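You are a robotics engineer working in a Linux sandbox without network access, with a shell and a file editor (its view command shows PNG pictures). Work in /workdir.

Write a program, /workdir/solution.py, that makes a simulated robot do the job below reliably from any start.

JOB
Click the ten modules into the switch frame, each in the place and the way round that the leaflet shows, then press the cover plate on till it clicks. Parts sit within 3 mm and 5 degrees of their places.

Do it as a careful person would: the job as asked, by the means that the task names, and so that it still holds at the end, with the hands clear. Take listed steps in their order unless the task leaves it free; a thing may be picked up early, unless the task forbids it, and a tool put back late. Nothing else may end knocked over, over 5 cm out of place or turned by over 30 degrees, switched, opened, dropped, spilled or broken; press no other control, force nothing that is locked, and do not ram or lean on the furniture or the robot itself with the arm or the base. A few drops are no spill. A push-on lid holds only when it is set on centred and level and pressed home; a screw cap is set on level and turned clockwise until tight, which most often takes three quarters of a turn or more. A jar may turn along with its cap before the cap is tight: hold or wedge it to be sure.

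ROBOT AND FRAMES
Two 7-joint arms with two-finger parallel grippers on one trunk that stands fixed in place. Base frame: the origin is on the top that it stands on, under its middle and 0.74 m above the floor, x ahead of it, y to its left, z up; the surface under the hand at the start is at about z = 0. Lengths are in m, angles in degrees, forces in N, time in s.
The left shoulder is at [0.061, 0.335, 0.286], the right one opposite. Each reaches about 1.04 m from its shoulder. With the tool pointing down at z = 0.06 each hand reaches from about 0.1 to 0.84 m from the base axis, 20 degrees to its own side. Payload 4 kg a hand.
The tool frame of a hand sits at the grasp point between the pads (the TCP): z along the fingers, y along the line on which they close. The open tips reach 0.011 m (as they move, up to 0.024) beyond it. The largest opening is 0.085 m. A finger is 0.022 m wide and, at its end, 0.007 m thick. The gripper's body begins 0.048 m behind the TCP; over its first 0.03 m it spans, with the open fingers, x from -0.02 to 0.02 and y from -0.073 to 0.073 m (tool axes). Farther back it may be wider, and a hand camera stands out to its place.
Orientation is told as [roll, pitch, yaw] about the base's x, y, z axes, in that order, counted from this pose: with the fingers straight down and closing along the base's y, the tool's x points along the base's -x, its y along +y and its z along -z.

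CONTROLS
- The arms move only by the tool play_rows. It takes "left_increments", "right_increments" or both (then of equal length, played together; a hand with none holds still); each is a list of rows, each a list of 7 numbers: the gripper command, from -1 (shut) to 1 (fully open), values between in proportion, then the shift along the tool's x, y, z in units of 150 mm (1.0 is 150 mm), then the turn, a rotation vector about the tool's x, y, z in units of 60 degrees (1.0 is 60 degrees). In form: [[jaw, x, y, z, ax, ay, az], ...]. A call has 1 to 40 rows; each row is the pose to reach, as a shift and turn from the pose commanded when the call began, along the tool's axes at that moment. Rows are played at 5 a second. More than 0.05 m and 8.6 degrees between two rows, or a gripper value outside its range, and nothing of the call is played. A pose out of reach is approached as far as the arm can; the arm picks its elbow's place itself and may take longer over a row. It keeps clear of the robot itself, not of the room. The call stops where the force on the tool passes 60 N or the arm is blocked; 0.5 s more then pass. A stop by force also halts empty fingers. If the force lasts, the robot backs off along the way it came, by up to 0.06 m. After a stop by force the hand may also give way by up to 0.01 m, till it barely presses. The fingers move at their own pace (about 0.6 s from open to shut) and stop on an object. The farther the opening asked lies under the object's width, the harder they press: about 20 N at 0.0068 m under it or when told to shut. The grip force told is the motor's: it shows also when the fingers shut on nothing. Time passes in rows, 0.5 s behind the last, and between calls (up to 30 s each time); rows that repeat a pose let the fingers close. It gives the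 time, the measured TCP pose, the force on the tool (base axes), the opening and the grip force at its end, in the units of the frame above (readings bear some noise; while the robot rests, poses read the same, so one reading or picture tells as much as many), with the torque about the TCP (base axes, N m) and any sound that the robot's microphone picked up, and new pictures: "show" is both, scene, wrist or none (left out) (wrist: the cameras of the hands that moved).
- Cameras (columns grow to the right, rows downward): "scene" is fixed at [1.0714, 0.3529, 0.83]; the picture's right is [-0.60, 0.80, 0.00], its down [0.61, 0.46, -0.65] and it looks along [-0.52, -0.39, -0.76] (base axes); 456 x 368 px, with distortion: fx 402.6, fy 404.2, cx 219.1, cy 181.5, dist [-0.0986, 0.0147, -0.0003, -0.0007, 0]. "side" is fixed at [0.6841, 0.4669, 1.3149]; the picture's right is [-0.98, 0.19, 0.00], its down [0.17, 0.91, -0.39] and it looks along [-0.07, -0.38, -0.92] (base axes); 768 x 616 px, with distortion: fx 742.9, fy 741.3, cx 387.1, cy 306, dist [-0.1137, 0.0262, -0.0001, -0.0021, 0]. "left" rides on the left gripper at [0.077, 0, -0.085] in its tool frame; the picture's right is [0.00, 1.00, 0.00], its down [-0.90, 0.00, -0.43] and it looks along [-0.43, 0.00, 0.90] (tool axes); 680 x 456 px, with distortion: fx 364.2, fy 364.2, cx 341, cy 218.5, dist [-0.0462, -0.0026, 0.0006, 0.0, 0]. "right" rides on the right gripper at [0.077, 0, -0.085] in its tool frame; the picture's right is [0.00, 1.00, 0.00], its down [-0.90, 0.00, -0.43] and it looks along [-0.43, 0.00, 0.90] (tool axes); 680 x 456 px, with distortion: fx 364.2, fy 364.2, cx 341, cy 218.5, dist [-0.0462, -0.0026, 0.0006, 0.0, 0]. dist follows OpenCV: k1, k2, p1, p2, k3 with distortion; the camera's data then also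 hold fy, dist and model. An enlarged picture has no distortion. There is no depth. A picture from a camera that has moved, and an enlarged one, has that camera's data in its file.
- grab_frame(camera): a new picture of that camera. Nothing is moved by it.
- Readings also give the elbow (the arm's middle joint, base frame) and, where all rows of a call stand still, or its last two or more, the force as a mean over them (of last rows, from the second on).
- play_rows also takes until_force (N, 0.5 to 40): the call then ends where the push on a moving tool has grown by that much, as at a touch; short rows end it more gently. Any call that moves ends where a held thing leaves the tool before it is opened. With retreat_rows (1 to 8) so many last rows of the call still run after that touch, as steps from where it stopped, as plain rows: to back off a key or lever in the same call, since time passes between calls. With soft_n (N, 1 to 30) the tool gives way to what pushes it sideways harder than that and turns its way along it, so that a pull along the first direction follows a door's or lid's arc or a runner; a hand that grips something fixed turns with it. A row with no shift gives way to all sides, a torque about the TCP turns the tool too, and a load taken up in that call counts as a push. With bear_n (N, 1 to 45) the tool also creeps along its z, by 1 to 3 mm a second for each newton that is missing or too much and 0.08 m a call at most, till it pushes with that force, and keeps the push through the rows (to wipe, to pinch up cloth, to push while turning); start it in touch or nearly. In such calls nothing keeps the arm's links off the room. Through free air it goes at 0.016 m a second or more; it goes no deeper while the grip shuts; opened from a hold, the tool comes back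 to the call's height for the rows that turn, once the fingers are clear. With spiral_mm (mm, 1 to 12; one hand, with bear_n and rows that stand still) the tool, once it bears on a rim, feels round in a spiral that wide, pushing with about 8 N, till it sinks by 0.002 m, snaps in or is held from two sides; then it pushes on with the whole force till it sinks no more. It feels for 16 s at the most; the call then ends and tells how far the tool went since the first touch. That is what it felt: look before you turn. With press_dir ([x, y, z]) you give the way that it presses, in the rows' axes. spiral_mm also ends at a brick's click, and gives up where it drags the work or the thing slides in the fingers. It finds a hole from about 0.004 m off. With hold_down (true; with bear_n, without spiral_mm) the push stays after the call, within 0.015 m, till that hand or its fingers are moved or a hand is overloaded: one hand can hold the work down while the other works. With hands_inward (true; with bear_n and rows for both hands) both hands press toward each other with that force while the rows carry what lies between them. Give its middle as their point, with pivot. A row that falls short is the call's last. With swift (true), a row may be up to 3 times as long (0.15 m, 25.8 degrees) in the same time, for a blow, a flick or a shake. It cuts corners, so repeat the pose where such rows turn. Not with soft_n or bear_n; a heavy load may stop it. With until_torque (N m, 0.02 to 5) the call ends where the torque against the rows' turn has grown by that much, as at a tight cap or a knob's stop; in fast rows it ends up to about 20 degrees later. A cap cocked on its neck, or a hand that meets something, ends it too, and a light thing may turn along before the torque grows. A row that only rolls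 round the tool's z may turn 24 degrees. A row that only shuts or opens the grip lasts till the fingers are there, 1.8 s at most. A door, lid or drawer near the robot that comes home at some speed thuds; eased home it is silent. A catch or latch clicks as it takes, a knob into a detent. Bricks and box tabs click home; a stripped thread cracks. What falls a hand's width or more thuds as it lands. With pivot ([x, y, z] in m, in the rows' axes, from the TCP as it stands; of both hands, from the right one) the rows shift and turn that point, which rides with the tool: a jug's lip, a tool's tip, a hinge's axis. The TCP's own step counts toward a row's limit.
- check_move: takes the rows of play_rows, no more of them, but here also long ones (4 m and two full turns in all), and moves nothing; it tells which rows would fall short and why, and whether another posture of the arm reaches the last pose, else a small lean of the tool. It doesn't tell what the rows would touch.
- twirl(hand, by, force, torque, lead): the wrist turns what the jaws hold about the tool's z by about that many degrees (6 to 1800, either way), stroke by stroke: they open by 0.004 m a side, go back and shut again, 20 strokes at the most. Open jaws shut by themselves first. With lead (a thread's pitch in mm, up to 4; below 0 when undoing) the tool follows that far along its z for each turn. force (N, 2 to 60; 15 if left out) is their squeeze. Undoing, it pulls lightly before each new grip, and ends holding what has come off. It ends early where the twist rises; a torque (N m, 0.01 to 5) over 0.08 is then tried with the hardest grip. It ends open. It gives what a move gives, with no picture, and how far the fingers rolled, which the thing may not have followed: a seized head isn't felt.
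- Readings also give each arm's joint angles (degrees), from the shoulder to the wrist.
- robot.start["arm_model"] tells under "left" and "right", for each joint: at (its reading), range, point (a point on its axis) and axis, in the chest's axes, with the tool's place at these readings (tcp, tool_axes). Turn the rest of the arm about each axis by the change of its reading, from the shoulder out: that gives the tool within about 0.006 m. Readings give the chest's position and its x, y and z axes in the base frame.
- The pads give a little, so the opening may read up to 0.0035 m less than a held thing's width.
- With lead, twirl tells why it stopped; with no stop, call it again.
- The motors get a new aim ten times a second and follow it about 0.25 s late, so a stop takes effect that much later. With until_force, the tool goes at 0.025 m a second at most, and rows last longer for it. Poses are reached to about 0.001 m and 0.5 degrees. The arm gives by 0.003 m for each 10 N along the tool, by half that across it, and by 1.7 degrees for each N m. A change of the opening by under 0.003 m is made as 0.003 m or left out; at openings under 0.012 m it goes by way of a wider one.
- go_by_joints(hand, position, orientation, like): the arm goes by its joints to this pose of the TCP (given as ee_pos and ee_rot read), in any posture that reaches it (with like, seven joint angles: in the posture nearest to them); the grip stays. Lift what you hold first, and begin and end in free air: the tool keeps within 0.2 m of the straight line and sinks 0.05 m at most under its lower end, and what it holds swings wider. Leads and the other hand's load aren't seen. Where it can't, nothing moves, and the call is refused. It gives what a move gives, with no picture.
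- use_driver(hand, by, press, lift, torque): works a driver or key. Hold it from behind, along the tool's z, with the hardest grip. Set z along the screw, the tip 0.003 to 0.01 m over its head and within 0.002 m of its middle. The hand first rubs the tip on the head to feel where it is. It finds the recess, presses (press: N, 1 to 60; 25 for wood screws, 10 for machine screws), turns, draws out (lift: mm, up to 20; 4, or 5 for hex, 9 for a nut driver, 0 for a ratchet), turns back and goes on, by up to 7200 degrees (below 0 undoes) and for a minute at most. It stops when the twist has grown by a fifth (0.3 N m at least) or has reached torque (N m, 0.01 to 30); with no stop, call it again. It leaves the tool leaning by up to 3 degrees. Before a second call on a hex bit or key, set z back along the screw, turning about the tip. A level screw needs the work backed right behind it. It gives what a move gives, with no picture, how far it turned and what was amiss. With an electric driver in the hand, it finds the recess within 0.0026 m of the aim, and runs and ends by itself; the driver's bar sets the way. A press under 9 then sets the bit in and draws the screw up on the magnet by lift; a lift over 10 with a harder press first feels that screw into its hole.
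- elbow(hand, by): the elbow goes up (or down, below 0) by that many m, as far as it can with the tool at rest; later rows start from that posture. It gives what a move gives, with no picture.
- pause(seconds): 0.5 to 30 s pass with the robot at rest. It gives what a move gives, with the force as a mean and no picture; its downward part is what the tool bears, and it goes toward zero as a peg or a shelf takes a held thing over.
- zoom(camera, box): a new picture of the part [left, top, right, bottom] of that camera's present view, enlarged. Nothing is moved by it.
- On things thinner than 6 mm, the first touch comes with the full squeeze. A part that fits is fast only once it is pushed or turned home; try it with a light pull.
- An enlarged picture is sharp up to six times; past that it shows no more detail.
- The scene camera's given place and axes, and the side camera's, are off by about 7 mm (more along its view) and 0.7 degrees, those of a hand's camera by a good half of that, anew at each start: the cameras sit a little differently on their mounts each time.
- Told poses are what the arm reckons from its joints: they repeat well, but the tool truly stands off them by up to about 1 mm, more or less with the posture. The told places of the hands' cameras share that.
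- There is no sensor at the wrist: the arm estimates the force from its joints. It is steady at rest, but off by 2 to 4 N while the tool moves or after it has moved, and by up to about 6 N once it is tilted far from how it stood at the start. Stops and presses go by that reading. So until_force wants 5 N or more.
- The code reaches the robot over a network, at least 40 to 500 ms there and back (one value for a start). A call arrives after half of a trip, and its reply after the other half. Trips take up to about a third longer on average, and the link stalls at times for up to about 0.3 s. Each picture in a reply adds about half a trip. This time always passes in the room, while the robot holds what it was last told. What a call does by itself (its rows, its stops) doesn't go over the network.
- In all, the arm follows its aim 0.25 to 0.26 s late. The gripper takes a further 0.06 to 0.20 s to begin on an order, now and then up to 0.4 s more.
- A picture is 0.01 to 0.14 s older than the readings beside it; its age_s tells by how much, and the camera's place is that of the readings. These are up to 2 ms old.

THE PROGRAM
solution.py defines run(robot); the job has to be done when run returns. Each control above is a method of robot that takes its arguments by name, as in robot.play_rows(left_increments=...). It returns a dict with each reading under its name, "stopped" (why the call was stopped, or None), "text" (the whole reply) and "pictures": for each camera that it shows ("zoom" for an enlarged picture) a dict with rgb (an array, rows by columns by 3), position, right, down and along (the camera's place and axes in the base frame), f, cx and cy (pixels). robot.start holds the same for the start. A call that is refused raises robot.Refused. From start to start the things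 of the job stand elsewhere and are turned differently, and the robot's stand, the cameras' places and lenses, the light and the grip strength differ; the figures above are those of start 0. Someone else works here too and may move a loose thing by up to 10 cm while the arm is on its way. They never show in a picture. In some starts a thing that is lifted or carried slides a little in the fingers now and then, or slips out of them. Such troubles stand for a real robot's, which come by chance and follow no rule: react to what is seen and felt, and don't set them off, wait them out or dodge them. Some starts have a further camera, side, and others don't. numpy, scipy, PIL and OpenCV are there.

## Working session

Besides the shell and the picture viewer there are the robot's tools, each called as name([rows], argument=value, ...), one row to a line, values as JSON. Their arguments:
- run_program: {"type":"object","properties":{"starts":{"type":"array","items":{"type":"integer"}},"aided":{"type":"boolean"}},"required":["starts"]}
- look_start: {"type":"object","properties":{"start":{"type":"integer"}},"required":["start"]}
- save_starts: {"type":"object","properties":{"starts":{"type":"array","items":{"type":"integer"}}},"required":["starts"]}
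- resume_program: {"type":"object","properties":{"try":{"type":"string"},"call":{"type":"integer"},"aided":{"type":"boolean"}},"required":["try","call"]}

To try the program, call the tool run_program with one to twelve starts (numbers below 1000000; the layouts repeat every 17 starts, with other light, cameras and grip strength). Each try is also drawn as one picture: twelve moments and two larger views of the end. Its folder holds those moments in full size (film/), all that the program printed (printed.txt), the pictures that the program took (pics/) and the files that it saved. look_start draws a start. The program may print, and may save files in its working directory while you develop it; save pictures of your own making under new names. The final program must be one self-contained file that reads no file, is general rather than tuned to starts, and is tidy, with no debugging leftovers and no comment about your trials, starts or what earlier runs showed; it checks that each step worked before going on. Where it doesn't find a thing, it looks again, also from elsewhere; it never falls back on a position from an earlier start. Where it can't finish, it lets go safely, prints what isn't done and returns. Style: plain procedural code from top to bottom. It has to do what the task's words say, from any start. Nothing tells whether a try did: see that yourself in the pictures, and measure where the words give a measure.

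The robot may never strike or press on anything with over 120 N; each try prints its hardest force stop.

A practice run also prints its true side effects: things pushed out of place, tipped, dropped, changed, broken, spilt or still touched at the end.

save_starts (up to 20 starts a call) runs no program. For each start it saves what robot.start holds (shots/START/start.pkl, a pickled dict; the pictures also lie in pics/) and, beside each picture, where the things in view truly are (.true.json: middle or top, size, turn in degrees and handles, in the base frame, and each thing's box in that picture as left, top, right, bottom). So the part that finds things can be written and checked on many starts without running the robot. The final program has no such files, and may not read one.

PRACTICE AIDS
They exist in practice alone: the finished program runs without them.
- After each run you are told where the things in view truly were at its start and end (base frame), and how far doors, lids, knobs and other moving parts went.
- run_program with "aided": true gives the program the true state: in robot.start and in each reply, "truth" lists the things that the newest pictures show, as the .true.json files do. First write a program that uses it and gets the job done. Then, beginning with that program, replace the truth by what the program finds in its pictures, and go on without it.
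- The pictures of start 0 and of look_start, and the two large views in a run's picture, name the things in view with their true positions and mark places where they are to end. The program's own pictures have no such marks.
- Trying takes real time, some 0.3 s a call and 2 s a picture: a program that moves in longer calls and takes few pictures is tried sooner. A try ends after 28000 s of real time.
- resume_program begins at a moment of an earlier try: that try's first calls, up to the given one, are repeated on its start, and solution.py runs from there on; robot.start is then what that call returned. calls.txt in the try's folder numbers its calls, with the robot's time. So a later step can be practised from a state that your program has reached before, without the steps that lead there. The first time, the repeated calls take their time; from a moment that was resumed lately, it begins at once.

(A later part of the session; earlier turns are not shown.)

View /workdir/runs/033_start850012/film.png

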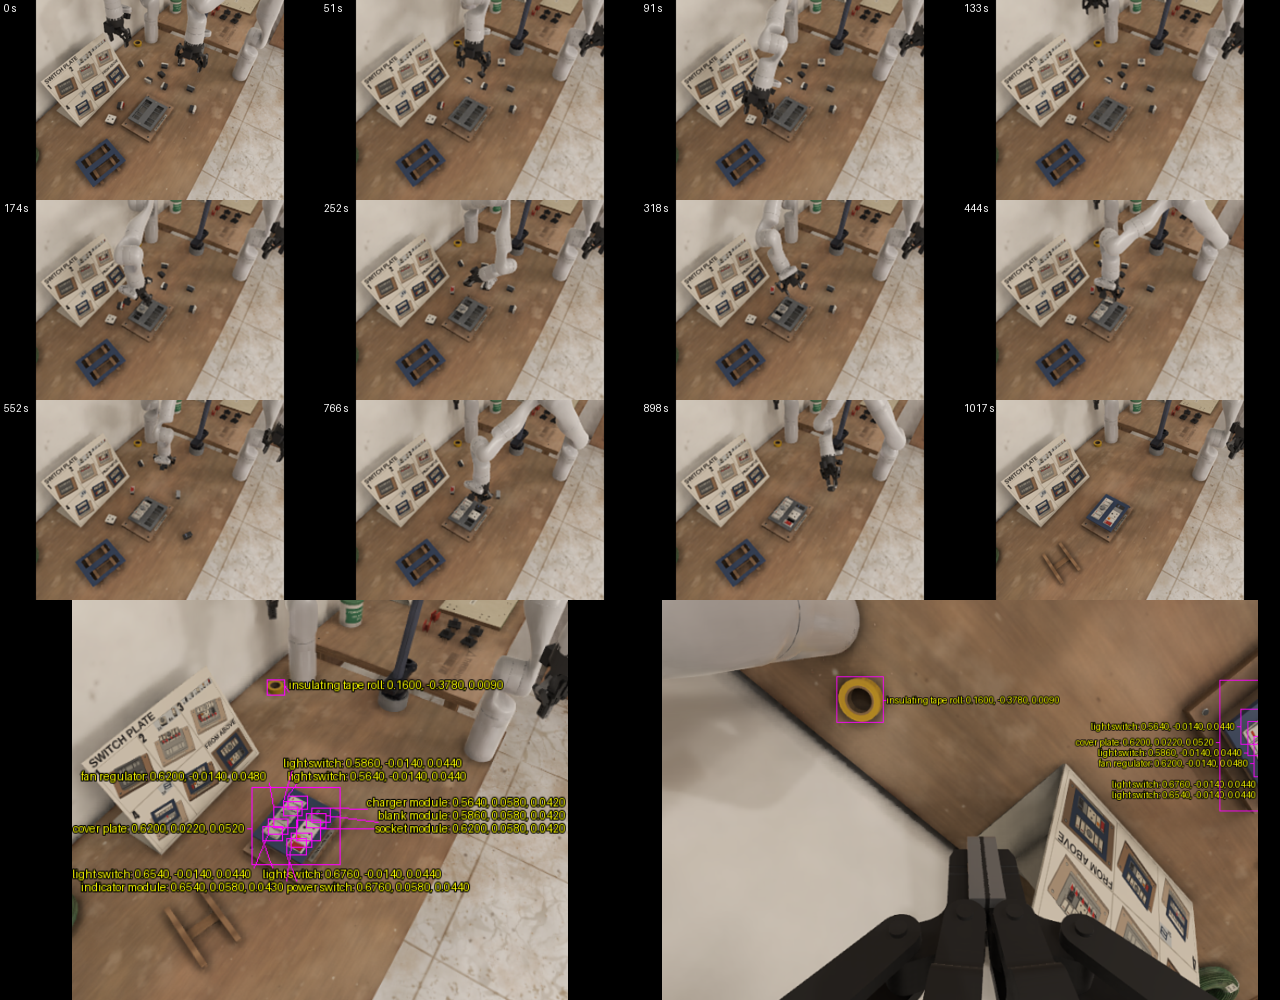

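```bash
cd /workdir && sed -n 1000,1560p solution.py
```

```text
def find_leaflet(views):
    """The leaflet stands on the bench with bare wood before and beside it. The wall is behind it and the robot."""
    wood, solid = bench_map(views, 0, grain=6)
    foot = [(solid, [(0, 10, 210, 10)]), (wood, [(0, -10, 210, 10)])]
    rest = [(solid, [(0, 60, 210, 40)]), (wood, [(0, -100, 160, 60)]),
            (wood / 2, [(-230, 50, 20, 50)]), (wood / 2, [(230, 50, 20, 50)])]
    coarse = find_pattern(foot + rest, 0.27, range(0, 360, 6), 0)[1]
    near = cells_near(coarse[:, 3], 0.3)
    layers = [(3 * near * layer, boxes) for layer, boxes in foot] + rest
    score, leaflet = find_pattern(layers, 0.27, heading(coarse[:, 0]) + np.arange(-14, 15), 0)
    if score < 6.8:
        raise Setback("the leaflet was not found")
    _, labels, stats, _ = cv2.connectedComponentsWithStats(np.uint8(opened(wood, 12)))
    bench = np.uint8(labels == 1 + stats[1:, cv2.CC_STAT_AREA].argmax())
    walls = []
    for yaw in range(-3, 4):
        T = leaflet @ pose(axes=turn(Z, yaw))
        edge, shoulder = (apply(np.linalg.inv(T), points)[:, 1].max()
                          for points in (cells_at(0)[bench > 0], [arm.shoulder for arm in world.arms.values()]))
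        depth = max(np.clip(edge, LEAFLET_DEPTH, LEAFLET_DEPTH + 0.03), shoulder + 0.115)
        walls.append((2 * depth - shoulder, T @ pose(depth * Y)))
    world.leaflet, world.wall = leaflet, min(walls, key=first)[1]
    world.bench = cv2.fillConvexPoly(bench, cv2.convexHull(cv2.findNonZero(bench)), 1) > 0


def correct_leaflet(views):
    """Puts the leaflet's foot on the line where the wood ends in these views."""
    wood, solid = bench_map(views, 0, grain=3)
    x, y, _ = np.moveaxis(apply(np.linalg.inv(world.leaflet), cells_at(0)), -1, 0)
    near = (np.abs(x) < 0.18) & (np.abs(y) < 0.04)
    if min(np.sum(wood & near), np.sum(solid & near)) > 300:
        lines = grid(np.arange(-0.03, 0.031, 0.002), np.arange(-0.08, 0.081, 0.01))
        votes = (y[near] > lines[:, :1] + lines[:, 1:] * x[near]) @ (1.0 * solid[near] - wood[near])
        offset, slope = lines[votes.argmax()]
        world.leaflet = world.leaflet @ flat_pose(0, offset, 0, np.degrees(slope))


def rough_frame(views):
    wood, solid = bench_map(views, FRAME_HEIGHT)
    layers = [(solid - blue_map(views, FRAME_HEIGHT), [(0, 0, 83, 68)]), (wood, border(83, 68, 24))]
    score, T = find_pattern(layers, 0.14, range(0, 180, 3), FRAME_HEIGHT)
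    return T if score > 1.4 else None


def rough_cover(views):
    choices = []
    for height in np.add((BATTEN_HEIGHT, FRAME_HEIGHT + 0.012), COVER_THICKNESS):
        blue = blue_map(views, height)
        layers = [(blue, border(68, 59, 18) + [(0, 0, 68, 13)]),
                  (-blue, border(89, 74, 20) + [(0, y, 68, 23) for y in ROW_Y])]
        choices.append(find_pattern(layers, 0.15, range(0, 180, 3), height))
    score, T = max(choices, key=first)
    return T if score > 0.35 else None


# ---------------------------------------------------------------- the survey

def cells_in(blocks, margin=0):
    """The map cells under these blocks or within the margin of them."""
    mask = np.zeros(CELLS.shape[:2], np.uint8)
    for corners in block_corners(grown(blocks, margin)):
        indices = ((corners[:, :2] - CELLS[0, 0]) / CELL).round().astype(np.int32)
        cv2.fillConvexPoly(mask, cv2.convexHull(np.ascontiguousarray(indices[:, ::-1])), 1)
    return mask > 0


def work_area():
    """The cells of the bench that a hand can reach."""
    taken = [block(world.wall, (-2, -0.03, 0), (2, 1, 0)),
             block(world.leaflet, (-LEAFLET_WIDTH / 2, 0, 0), (LEAFLET_WIDTH / 2, LEAFLET_DEPTH, 0))]
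    taken += [beam(a, b, radius) for a, b, radius in stand() if a[2] == 0]
    in_reach = np.any([cells_near(arm.shoulder, 0.98) for arm in world.arms.values()], 0) & (CELLS[..., 0] > 0)
    return (cv2.erode(np.uint8(world.bench), np.ones((15, 15))) > 0) & in_reach & ~cells_in(taken, 0.008)


def survey(focus):
    """Takes wide views from above, first round the focus, until all the work area has been seen.

    After each one it yields the views so far and the cells that they have seen steeply.
    """
    unseen, views = work_area(), []
    seen = np.zeros_like(unseen)
    nearness = np.exp(-np.linalg.norm(CELLS - focus[:2], axis=2) / 0.25)
    while unseen.sum() > 100:
        crowd = cv2.GaussianBlur(np.float32(unseen), (0, 0), 0.08 / CELL) * unseen * nearness
        aim = cells_at(0).reshape(-1, 3)[crowd.argmax()]
        unseen &= ~cells_near(aim, 0.08)
        try:
            view = wide_view(bring_camera(aim, 0.45))
        except Setback:
            continue
        camera = eye(view)[:3, 3]
        open_pixels = view.open & ~silhouette(view, block_corners(furniture()))
        seen |= cells_near(camera, camera[2]) & (sample(open_pixels, project(view, cells_at(0))) > 0.99)
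        unseen = opened(unseen & ~seen & ~cells_in(furniture()), 4)
        views.append(view)
        yield views, seen


def find_flat_part(view, shape, guess, least_support):
    """The pose of the frame or cover near a rough guess, or None. It may seem nearer or farther than it is."""
    poses, ray = [guess], guess[:3, 3] - eye(view)[:3, 3]
    stages = (range(-12, 13, 6), range(-90, 90, 2), 0.04, 2 * MM), (range(-16, 17, 2), (-1, 0, 1), 5 * MM, MM)
    for depths, yaws, within, cell in stages:
        guesses = [(shape, shifted(poses[0], depth * MM * ray / np.linalg.norm(ray)) @ pose(axes=turn(Z, yaw)))
                   for depth, yaw in grid(depths, yaws)]
        poses = [T for _, T in search([view], guesses, shift_grid(within, cell), cell)]
    fits = [fit([view], shape, T, leeway((3, 3, 3), (1, 1, 2)), reaches=(2, 1.5, 1, 0.7, 0.4)) for T in poses[:12]]
    T, match = max(fits, key=lambda each: support(each[1]))
    return T if support(match) > least_support and match.visible.sum() > 60 else None


def levelled(T, height):
    return flat_pose(T[0, 3], T[1, 3], height, heading(T[:, 0]))


def calibrate(hand):
    """Looks at the frame from several sides, and finds how the camera sits on the hand and where the frame is."""
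    views, seen, guess = [], [], world.frame
    inward = heading(guess[:3, 3] - world.arms[hand].shoulder)
    for distance, lean, side in ((0.36, 13, 0), (0.24, 25, 90), (0.22, 45, 0), (0.24, 25, -90), (0.24, 13, 180)):
        wanted = turn(Z, inward + side) @ turn(Y, -lean) @ -Z
        try:
            bring_camera(guess[:3, 3], distance, [hand], (lean, lean - 13, lean + 13),
                         inward + side + np.arange(-40, 41, 10), wish=lambda along: 3 * np.linalg.norm(along - wanted))
        except Setback:
            continue
        view = close_view(hand, guess[:3, 3], 0.12)
        T = find_flat_part(view, FRAME, guess, 0.87)
        if T is not None:
            views.append(view)
            seen.append(T)
            guess = levelled(T, FRAME_HEIGHT)
    if len(views) < 3:
        raise Setback("the frame was not seen well enough")
    frame_freedom, mount_freedom = leeway((20, 20, 0.1), (0, 0, 5)), leeway((4, 4, 4), (0.7, 0.7, 0.7))

    def residuals(x):
        frame, error = nudged(guess, frame_freedom @ x[:6]), nudged(pose(), mount_freedom @ x[6:])
        misfits = [misfit(view, FRAME, frame, match, view.told @ error) / (2 * MM) for view, match in sights]
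        return np.concatenate(misfits + [x])

    for _ in range(2):
        sights = [(view, match_edges(view, FRAME, T, 0.5 * MM)) for view, T in zip(views, seen)]
        x = least_squares(residuals, np.zeros(12)).x
        world.mount_errors[hand] = nudged(pose(), mount_freedom @ x[6:])
        world.frame = nudged(guess, frame_freedom @ x[:6])
        seen = [fit([view], FRAME, world.frame, leeway((1, 1, 1), (0.2, 0.2, 0.3)), reaches=(1.5, 1, 0.6))[0]
                for view in views]
    return views


def with_label_in_front(frame, views):
    """The frame's pose turned so that its label, a pale strip on the board, lies toward -y."""
    pale = []
    for side in (-1, 1):
        strip = grid(np.arange(-45, 46, 3) * MM, side * np.arange(74, 81, 2) * MM, [BOARD_HEIGHT - FRAME_HEIGHT])
        points = apply(frame, strip)
        flags = []
        for view in views:
            pixels = [project(view, points)]
            visible = (sample(view.open, pixels)[0] > 0.99) & ~hidden(points, eye(view)[:3, 3], FRAME, frame)
            flags += list(sample(wood_pixels(view), pixels)[0][visible] < 0.5)
        pale.append(np.mean(flags) if flags else 0)
    if abs(pale[0] - pale[1]) < 0.2:
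        raise Setback("the frame's label was not found")
    return frame if pale[0] > pale[1] else frame @ HALF_TURN


def find_frame():
    """Finds the frame, and on it how the hands' cameras sit."""
    for views, _ in survey(apply(world.leaflet, -0.25 * Y)):
        guess = rough_frame(views)
        if guess is not None:
            try:
                world.frame = guess
                hand = working_hand()
                close_views = calibrate(hand) + calibrate(other_hand(hand))
                world.frame = with_label_in_front(world.frame, close_views)
                return
            except Setback:
                world.frame = None
    raise Setback("the frame was not found")


def blobs(views, seen):
    """What stands on the seen cells of the bench beside the known things, as blocks."""
    _, solid = bench_map(views, 0.012, grown(big_things() + all_part_blocks(), 3 * MM))
    solid = opened(solid & seen & work_area() & ~cells_in(furniture()), 3)
    count, labels = cv2.connectedComponents(np.uint8(solid))
    found = []
    for label in range(1, count):
        middle, size, yaw = cv2.minAreaRect(np.float32(CELLS[labels == label]))
        if np.sum(labels == label) >= 20:
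            half = np.array(size) / 2 + CELL
            found.append(block(flat_pose(*middle, 0, yaw), (*-half, 0), (*half, 0.04)))
    return found


def judge(view, shape, T, match):
    """How well a part at T explains the picture: edges all round it and no wood inside; then, wood outside."""
    mask = silhouette(view, [apply(T, corners) for corners in shape.solids])
    sides = [sample(mask, [match.pixels + side * 0.8 * MM * match.scale * match.normals])[0] > 0.5 for side in (-1, 1)]
    rim = match.visible & (sides[0] != sides[1])
    round_it = strengths(match)[rim].mean() if rim.sum() > 12 else 0
    depth = cv2.distanceTransform(mask, cv2.DIST_L2, 3) - cv2.distanceTransform(1 - mask, cv2.DIST_L2, 3)
    depth, wood = depth / match.scale / MM, wood_pixels(view)
    brightness = view.rgb[..., 1] / world.wood_colours[view.camera][1]
    inside = share(wood & (brightness > 0.42) & (brightness < 1.5), (depth > 1) & (view.open > 0))
    outside = share(wood, (depth < -1) & (depth > -4) & (view.open > 0))
    return round_it - min(2 * inside, 0.3), 0.5 * outside + 0.3 * support(match)


def find_module(view, point, radius=0.025):
    """The module that lies within the radius of this point of the bench, or None."""
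    guesses = [(shape, flat_pose(*point[:2], 0, yaw) @ rest_pose(shape, way)) for shape, way in product(MODULE, WAYS)
               for yaw in range(0, 180 if way in ("upright", "face") else 360, 8)]
    covers = big_things()
    uncovered = 1 - silhouette(view, block_corners(covers))
    tried, choices = [], []
    for shape, T in search([view], guesses, shift_grid(radius, MM), 1.2 * MM, lambda _: uncovered):
        if len(tried) < 16 and not any(shape is earlier and apart(T, place)[1] < 20 for earlier, place in tried):
            tried.append((shape, T))
            T, match = fit([view], shape, T, leeway((3, 3, 0.5), (0.2, 0.2, 5)), screens=stacked(covers))
            module = make_part(shape, T)
            usual = module.way == "upright" or (module.way == "side" and not module.double)
            choices.append((sum(judge(view, shape, T, match)) + 0.1 * usual, module))
    score, module = max(choices, key=first)
    return module if score > 1.4 and not cells_in(leaflet_blocks())[cells_near(middle_of(module), CELL)].any() else None


def face_choices(view, module):
    """How badly each kind of face fits the module each way round, the best first: error, kind and pose."""
    light = WOOD / world.wood_colours[view.camera]
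    choices = []
    for kind, patches in FACES.items():
        if (kind in DOUBLE_KINDS) != module.double:
            continue
        points = (np.array([patch[:3] for patch in patches]) + grid(*[(-1, -0.5, 0, 0.5, 1)] * 2, [0])[:, None]) * MM
        for yaw in range(0, 180 if kind == "blank" else 360, 90 if module.double else 180):
            T = module.pose @ pose(axes=turn(Z, yaw))
            pixels = project(view, apply(T, points))
            errors = np.log((sample(view.rgb, pixels) * light + 15) / (np.array([patch[3] for patch in patches]) + 15))
            errors -= 0.6 * errors.mean(1, keepdims=True)
            choices.append((np.sqrt(np.mean(errors ** 2, axis=(1, 2))).min(), kind, T))
    return sorted(choices, key=first)


def read_face(view, module):
    """The kind of an upright module and its pose with y toward the top of its face, or None if that is unclear."""
    best, second = face_choices(view, module)[:2]
    return best[1:] if best[0] < 0.22 and best[0] < 0.7 * second[0] else None


def sees(hand, point, spare=None, lean=37):
    """Whether the hand's camera, where it is now, has a steep and open view of the point. Spare is the part there."""
    camera = world.cameras[hand]
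    T = tool(hand) @ camera.mount
    local, ray = apply(np.linalg.inv(T), point), T[:3, 3] - point
    pixel = local[:2] / local[2] * camera.f + camera.centre
    line = np.linspace([*point + 0.05 * ray / np.linalg.norm(ray), 0.025], [*point + 0.9 * ray, 0.01], 12)
    steep = ray[2] > np.cos(np.radians(lean)) * np.linalg.norm(ray)
    in_picture = local[2] > 0 and 60 < pixel[0] < camera.size[0] - 60 and 60 < pixel[1] < camera.centre[1] + 30
    return steep and in_picture and clearance(line, obstacles(hand, spare)) > 0


def missing_shapes():
    counts = [sum(module.shape is shape for module in world.modules) for shape in MODULE]
    return [shape for shape, count, wanted in zip(MODULE, counts, (8, 2)) if count < wanted]


def note_module(module):
    """Keeps a module that has been found, in place of a loose one that was thought to lie there."""
    same = [other for other in world.modules if np.linalg.norm(middle_of(module) - middle_of(other)) < 0.018]
    spot = cells_near(middle_of(module), 0.01)
    world.clutter = [thing for thing in world.clutter if not cells_in([thing])[spot].any()]
    if not any(other.slot for other in same):
        world.modules = [other for other in world.modules if all(other is not each for each in same)] + [module]


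def find_modules(views, seen, examined):
    """Looks closely at each unknown thing in these views that is not yet among the examined places.

    What is no module counts as clutter.
    """
    elsewhere = [thing for thing in world.clutter if seen[cells_in([thing])].mean() < 0.5]
    while True:
        things = blobs(views, seen)
        world.clutter = elsewhere + things
        points = [T[:3, 3] * [1, 1, 0.6] for T, half in things if half.max() < 0.07 and troubles_at(T[:3, 3]) < 3]
        points = [point for point in points if all(np.linalg.norm(point - other) > 0.01 for other in examined)]
        if not points or not missing_shapes():
            return
        hand = working_hand()
        point = max(points, key=lambda point: sees(hand, point))
        examined.append(point)
        if not sees(hand, point):
            hand = bring_camera(point, 0.4)
        module = find_module(close_view(hand, point, 0.055), point)
        if module and np.linalg.norm(middle_of(module) - point) > 0.018:
            module = find_module(close_view(hand, middle_of(module), 0.055), middle_of(module))
        if module:
            note_module(module)


# ---------------------------------------------------------------- picking parts up and setting them down

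STAND_OFF = 0.06  # from here the hand looks at what it is about to take, and here it arrives with what it brings
PAD_HALF_WIDTH = 11 * MM


def holds(part):
    """The ways to hold a part as it lies, the best first: the closing axis, and a box as its middle and half sizes."""
    if part.shape is COVER:
        return [(Y, np.array([x, 0, -4]) * MM, np.array([25, 13.1, 4]) * MM) for x in (0, -27, 27, -45, 45)]
    wider = WIDER * part.double
    flange, body = ((0, 0, 26.5), (11 + wider, 22.3, 4.5)), ((0, 0, 11), (9.3 + wider, 19, 11))
    whole = (0, 0, 16.5), (9.3 + wider, 19, 16.5 + 2.5 * part.double)
    ways = {"upright": ((Y, flange), (X, flange)), "side": ((Y, flange), (Z, whole)),
            "end": ((X, flange), (Z, whole)), "face": ((Y, body), (X, body))}
    central = [(axis, *np.multiply(box, MM)) for axis, box in ways[part.way]]
    shifts = [(7 + wider) * MM * X if axis is Y else 14 * MM * Y for axis, _, _ in central]
    return central + [(axis, middle + side * shift, half - shift)
                      for (axis, middle, half), shift in zip(central, shifts) for side in (-1, 1)]


def grips(part, hold, tilts, floor=3.5 * MM):
    """Grips for one hold, tilted about its closing axis, with the fingertips as deep as the floor's height allows.

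    A grip has the tool's pose in the part's frame, the width held, its tilt, and by how much it may stop short.
    """
    axis, point, half = hold
    closing, middle, width = part.pose[:3, :3] @ axis, apply(part.pose, point), 2 * half @ axis
    level = np.cross(closing, -Z) / np.linalg.norm(closing[:2])
    pad = grid(np.arange(-10.5, 11), [0], np.arange(-24.5, 0)) * MM + tip_depth(width) * Z  # a point for each square mm
    for tilt, flip in grid(tilts, (0, 180)):
        axes = np.c_[level, closing, np.cross(level, closing)] @ turn(Z, flip) @ turn(Y, tilt)
        corner = middle[2] - PAD_HALF_WIDTH * abs(axes[2, 0])
        depth = min((floor - corner) / axes[2, 2], 6 * MM)
        T = np.linalg.inv(part.pose) @ pose(middle + axes[:, 2] * (depth - tip_depth(width)), axes)
        shortfalls = [less for less in np.arange(0, 0.02, 2 * MM)
                      if np.all(np.abs(apply(backed_off(T, less), pad) - point) < half, 1).sum() > (80 if less else 40)]
        yield SimpleNamespace(pose=T, width=width, tilt=tilt, shortfalls=shortfalls)


def backed_off(T, distance=STAND_OFF):
    return T @ pose((0, 0, -distance))


def reach_cost(hand, T, before, blocks, near, least_bend=0):
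    """The posture for the pose before T, and the cost of going there from near and on to T."""
    posture, cost = best_posture(hand, T, blocks, near)
    if cost == np.inf or posture[3] < least_bend:
        return None, np.inf
    outset, more = best_posture(hand, before, blocks, posture)
    if more == np.inf or np.abs(outset - posture).max() > 35:
        return None, np.inf
    return outset, cost + more / 2


def body_balls(gap):
    """The hand without its fingers."""
    balls = hand_balls(gap)
    return balls[balls[:, 3] > 0.01]


def finger_room(T, width, blocks):
    """The opening to use round a thing of this width at T, and a cost that grows as the room for the hand shrinks."""
    poses = np.array([backed_off(T, distance) for distance in (0, 0.012, 0.03, STAND_OFF)] + [shifted(T, 0.03 * Z)])
    if clearance(placed(T, hand_balls(width)), blocks) > 0.3 * MM:
        for spare, margin, cost in ((0.015, 2 * MM, 0), (0.008, 2 * MM, 2), (0.005, 0.8 * MM, 5)):
            balls = hand_balls(width + spare)
            balls[balls[:, 3] > 0.01, 3] += 0.006
            if clearance(placed(poses, balls), blocks).min() > margin:
                return width + spare, cost
    return None, np.inf


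def pick_choices(part, all_grips):
    """The hands and grips that can take the part, the easiest first."""
    choices = []
    for hand in HANDS:
        blocks = obstacles(hand, part)
        for grip in all_grips:
            for less in grip.shortfalls:
                T = backed_off(part.pose @ grip.pose, less)
                gap, cost = finger_room(T, grip.width, blocks)
                if gap and clearance(placed(T, body_balls(gap)), stacked(part_blocks(part)[:1])) > 0.004:
                    posture, more = reach_cost(hand, T, backed_off(T), blocks, joints(hand))
                    cost += more + less / (2 * MM) + (hand in world.parked)
                    cost += world.random.uniform(0, 2 * failures(part))
                    choices.append(SimpleNamespace(cost=cost, hand=hand, pose=backed_off(grip.pose, less), gap=gap,
                                                   width=grip.width, tilt=grip.tilt, posture=posture, blocks=blocks))
                    break
    return sorted((choice for choice in choices if choice.cost < np.inf), key=lambda choice: choice.cost)


def free_spots(hand, part, count=10):
    """Bare places on the bench, near the frame and in easy reach of the hand, each with a cost."""
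    things = furniture() + world.clutter + all_part_blocks(spare=part)
    bare = (world.bare | cells_in(part_blocks(part), 0.015)) & work_area() & ~cells_in(things)
    room = cv2.distanceTransform(np.uint8(bare), cv2.DIST_L2, 5) * CELL - part.shape.radius
    reach = np.linalg.norm(CELLS - world.arms[hand].shoulder[:2], axis=2)
    costs = (4 * np.linalg.norm(CELLS - world.frame[:2, 3], axis=2) + 15 * np.maximum(np.abs(reach - 0.48) - 0.08, 0)
             + 40 * np.maximum(0.05 - room, 0) + np.where(room < 0.015, np.inf, 0))
    spots = []
    while len(spots) < count and costs.min() < np.inf:
        spot = CELLS.reshape(-1, 2)[costs.argmin()]
        spots.append((spot, costs.min() + 2 * troubles_at(spot)))
        costs[cells_near(spot, 0.06)] = np.inf
    return spots


def onward_cost(pick, part, T):
    """How hard it would be to go on with the part if it lay at T: to turn it up further, or to lift it upright."""
    lying = make_part(part.shape, T)
    hold, tilts = {"upright": (0, [0]), "face": (1, (-50, 50))}.get(lying.way, (0, (-40, 40)))
    all_grips = [grip for grip in grips(lying, holds(lying)[hold], tilts) if grip.pose[2, 2] < 0 or lying.way == "face"]
    return min(best_posture(pick.hand, T @ grip.pose, pick.blocks, world.parking[pick.hand])[1]
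               + finger_room(T @ grip.pose, grip.width, pick.blocks)[1] for grip in all_grips)


def rest_poses(part, way):
    """The poses in which the part lies this way, but for turns about the vertical."""
    return [rest_pose(part.shape, way) @ flip for flip in (pose(), HALF_TURN)[:1 + (way in ("side", "end"))]]


def set_down_choice(part, pick, way):
    """The cheapest place and turn for setting the part down this way up: cost, its pose there and the posture."""
    choices = []
    for rest in rest_poses(part, way):
        tilt = np.degrees(np.arccos(-(rest @ pick.pose)[2, 2].clip(-1, 1)))
        for (spot, cost), yaw in product(free_spots(pick.hand, part) if tilt < 62 else [], range(0, 360, 30)):
            target = flat_pose(*spot, 0, yaw) @ rest
            T = target @ pick.pose
            cost += finger_room(T, pick.width, pick.blocks)[1] + (tilt / 35) ** 2
            if cost < min(choices, key=first, default=[np.inf])[0]:
                posture, more = reach_cost(pick.hand, T, shifted(T, STAND_OFF * Z), pick.blocks, pick.posture)
                if more < np.inf:
                    choices.append((cost + more + min(onward_cost(pick, part, target), 20), target, posture))
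    return min(choices, key=first, default=(np.inf, None, None))


def plan_move(module):
    """How to bring the module to a better place, upright if it can be: the pick, its pose and the posture, or None.

    After each failure another hold is tried first.
    """
    options = holds(module)
    skipped = failures(module) % len(options)
    options = options[skipped:] + options[:skipped]
    for way, hold in [*product(WAYS, options[:2]), *product(WAYS, options[2:])]:
        all_grips = [grip for grip in grips(module, hold, range(-50, 51, 10))
                     if min((rest @ grip.pose)[2, 2] for rest in rest_poses(module, way)) < -0.47]
        picks = sorted(pick_choices(module, all_grips),
                       key=lambda pick: pick.cost + (pick.tilt / 35) ** 2 * (way == module.way))
        choices = []
        for pick in picks[:8]:
            cost, target, posture = set_down_choice(module, pick, way)
            if cost < np.inf:
                choices.append((pick.cost + (pick.tilt / 35) ** 2 + cost, pick, target, posture))
            if len(choices) == 3:
                break
        if choices:
            return min(choices, key=first)[1:]
    return None


def look_again(hand, part):
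    """Corrects the part's pose from a close view, and reads a module's face. A part that is not there is forgotten."""
    shape = part.shape
    view = close_view(hand, middle_of(part), shape.radius + 0.02)
    freedom = leeway((3, 3, 1), (0.3, 0.3, 4)) if lies_flat(part) else leeway((3, 3, 2), (2, 2, 4))
    turns = [nudged(part.pose, np.radians([0, 0, 0, 0, 0, yaw])) for yaw in np.linspace(-0.36, 0.36, 7) / shape.radius]
    starts = [part.pose, search([view], [(shape, T) for T in turns], shift_grid(0.012, 0.8 * MM), 0.8 * MM)[0][1]]
    fits = [fit([view], shape, T, freedom, screens=screens_for(part)) for T in starts]
    likeness, T = max(((judge(view, shape, T, match)[0], T) for T, match in fits), key=first)
    if likeness < 0.62:
        forget(part)
        raise Setback("a part is not where it was")
    part.pose = T
    if shape is not COVER and part.way == "upright":
        part.kind, part.pose = read_face(view, part) or (part.kind, T)


def identify(module):
    """Reads the face of an upright module."""
    hand = working_hand()
    if failures(module) or not sees(hand, middle_of(module), module):
        hand = bring_camera(middle_of(module), 0.22)
    look_again(hand, module)
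    if module.kind is None:
        if failures(module) > 1:
            forget(module)
        raise Setback("a module's face could not be read")


def forget(part):
    world.modules = [other for other in world.modules if other is not part]
    world.cover = None if part is world.cover else world.cover
    world.lost_at = middle_of(part)


def follow_load():
    """Checks that the fingers still hold their part, and moves its pose along with them."""
    load = world.load
    load.part.pose = tool(load.hand) @ load.held
    if opening(load.hand) < 0.01:
        forget(load.part)
        world.load = None
        raise Setback("the part has slipped out of the fingers")


def pick_up(part, pick):
    """Takes the part and lifts it. It becomes the load, with held as its pose in the tool frame."""
    hand, kind = pick.hand, part.kind
    take_turn(hand)
    slide(hand, gap=pick.gap, rest=0)
    travel(hand, backed_off(part.pose @ pick.pose), pick.posture)
    look_again(hand, part)
    T = part.pose @ pick.pose
    if part.kind != kind or apart(T, tool(hand))[1] > 25 or clearance(placed(T, hand_balls(pick.gap)), pick.blocks) < 0:
        raise Setback("the part cannot be taken as planned")
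    slide(hand, backed_off(T, 0.035), rest=1)
    if lower(hand, T) > 1.5 * MM and lower(hand, T) > 3 * MM:
        forget(part)
        raise Setback("the fingers met something")
    slide(hand, gap=0, rest=0)
    if abs(opening(hand) - pick.width) > 5 * MM:
        forget(part)
        slide(hand, gap=pick.gap, rest=0)
        raise Setback("the part is not between the fingers")
    world.load = SimpleNamespace(hand=hand, part=part, held=np.linalg.inv(tool(hand)) @ part.pose)
    slide(hand, shifted(tool(hand), STAND_OFF * Z), step=0.012, rest=0)
    follow_load()


def carry(target, posture):
    """Brings the load to the stand-off over its target pose."""
    load = world.load
    points = apply(load.held, np.vstack([load.part.shape.corners, load.part.shape.points[::8]]))
    T = shifted(target, STAND_OFF * Z) @ np.linalg.inv(load.held)
    travel(load.hand, T, posture, point_balls(points), load.part)
    follow_load()


def pose_in_fingers(view, shape, T, held):
    """The pose of a part that may have slid and turned from held between the pads of the tool at T, or None."""
    freedom = leeway((2, 1, 2), (0.7, 4, 0.7), T[:3, :3])
    results = []
    for slips in (grid([0], (0, 3, 6), (0, -5, 5)), grid(range(-8, 9, 4), (0, 4, 8), range(-24, 25, 6))):
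        for x, z, angle in slips:
            about_pads = pose((x * MM, 0, 0.018 + z * MM), turn(Y, angle)) @ pose((0, 0, -0.018))
            found, match = fit([view], shape, T @ about_pads @ held, freedom, reaches=(2, 1.4, 1, 0.6, 0.4))
            likeness, contrast = judge(view, shape, found, match)
            doubt = np.dot(apart(found @ pose(shape.middle), T @ held @ pose(shape.middle)), (1 / 0.04, 1 / 80))
            score = likeness + contrast + 0.7 * support(match) + explained(match) / 60 - doubt
            results.append((score, likeness + support(match), found))
        _, quality, found = max(results, key=first)
        if quality > 1.7:
            break
```

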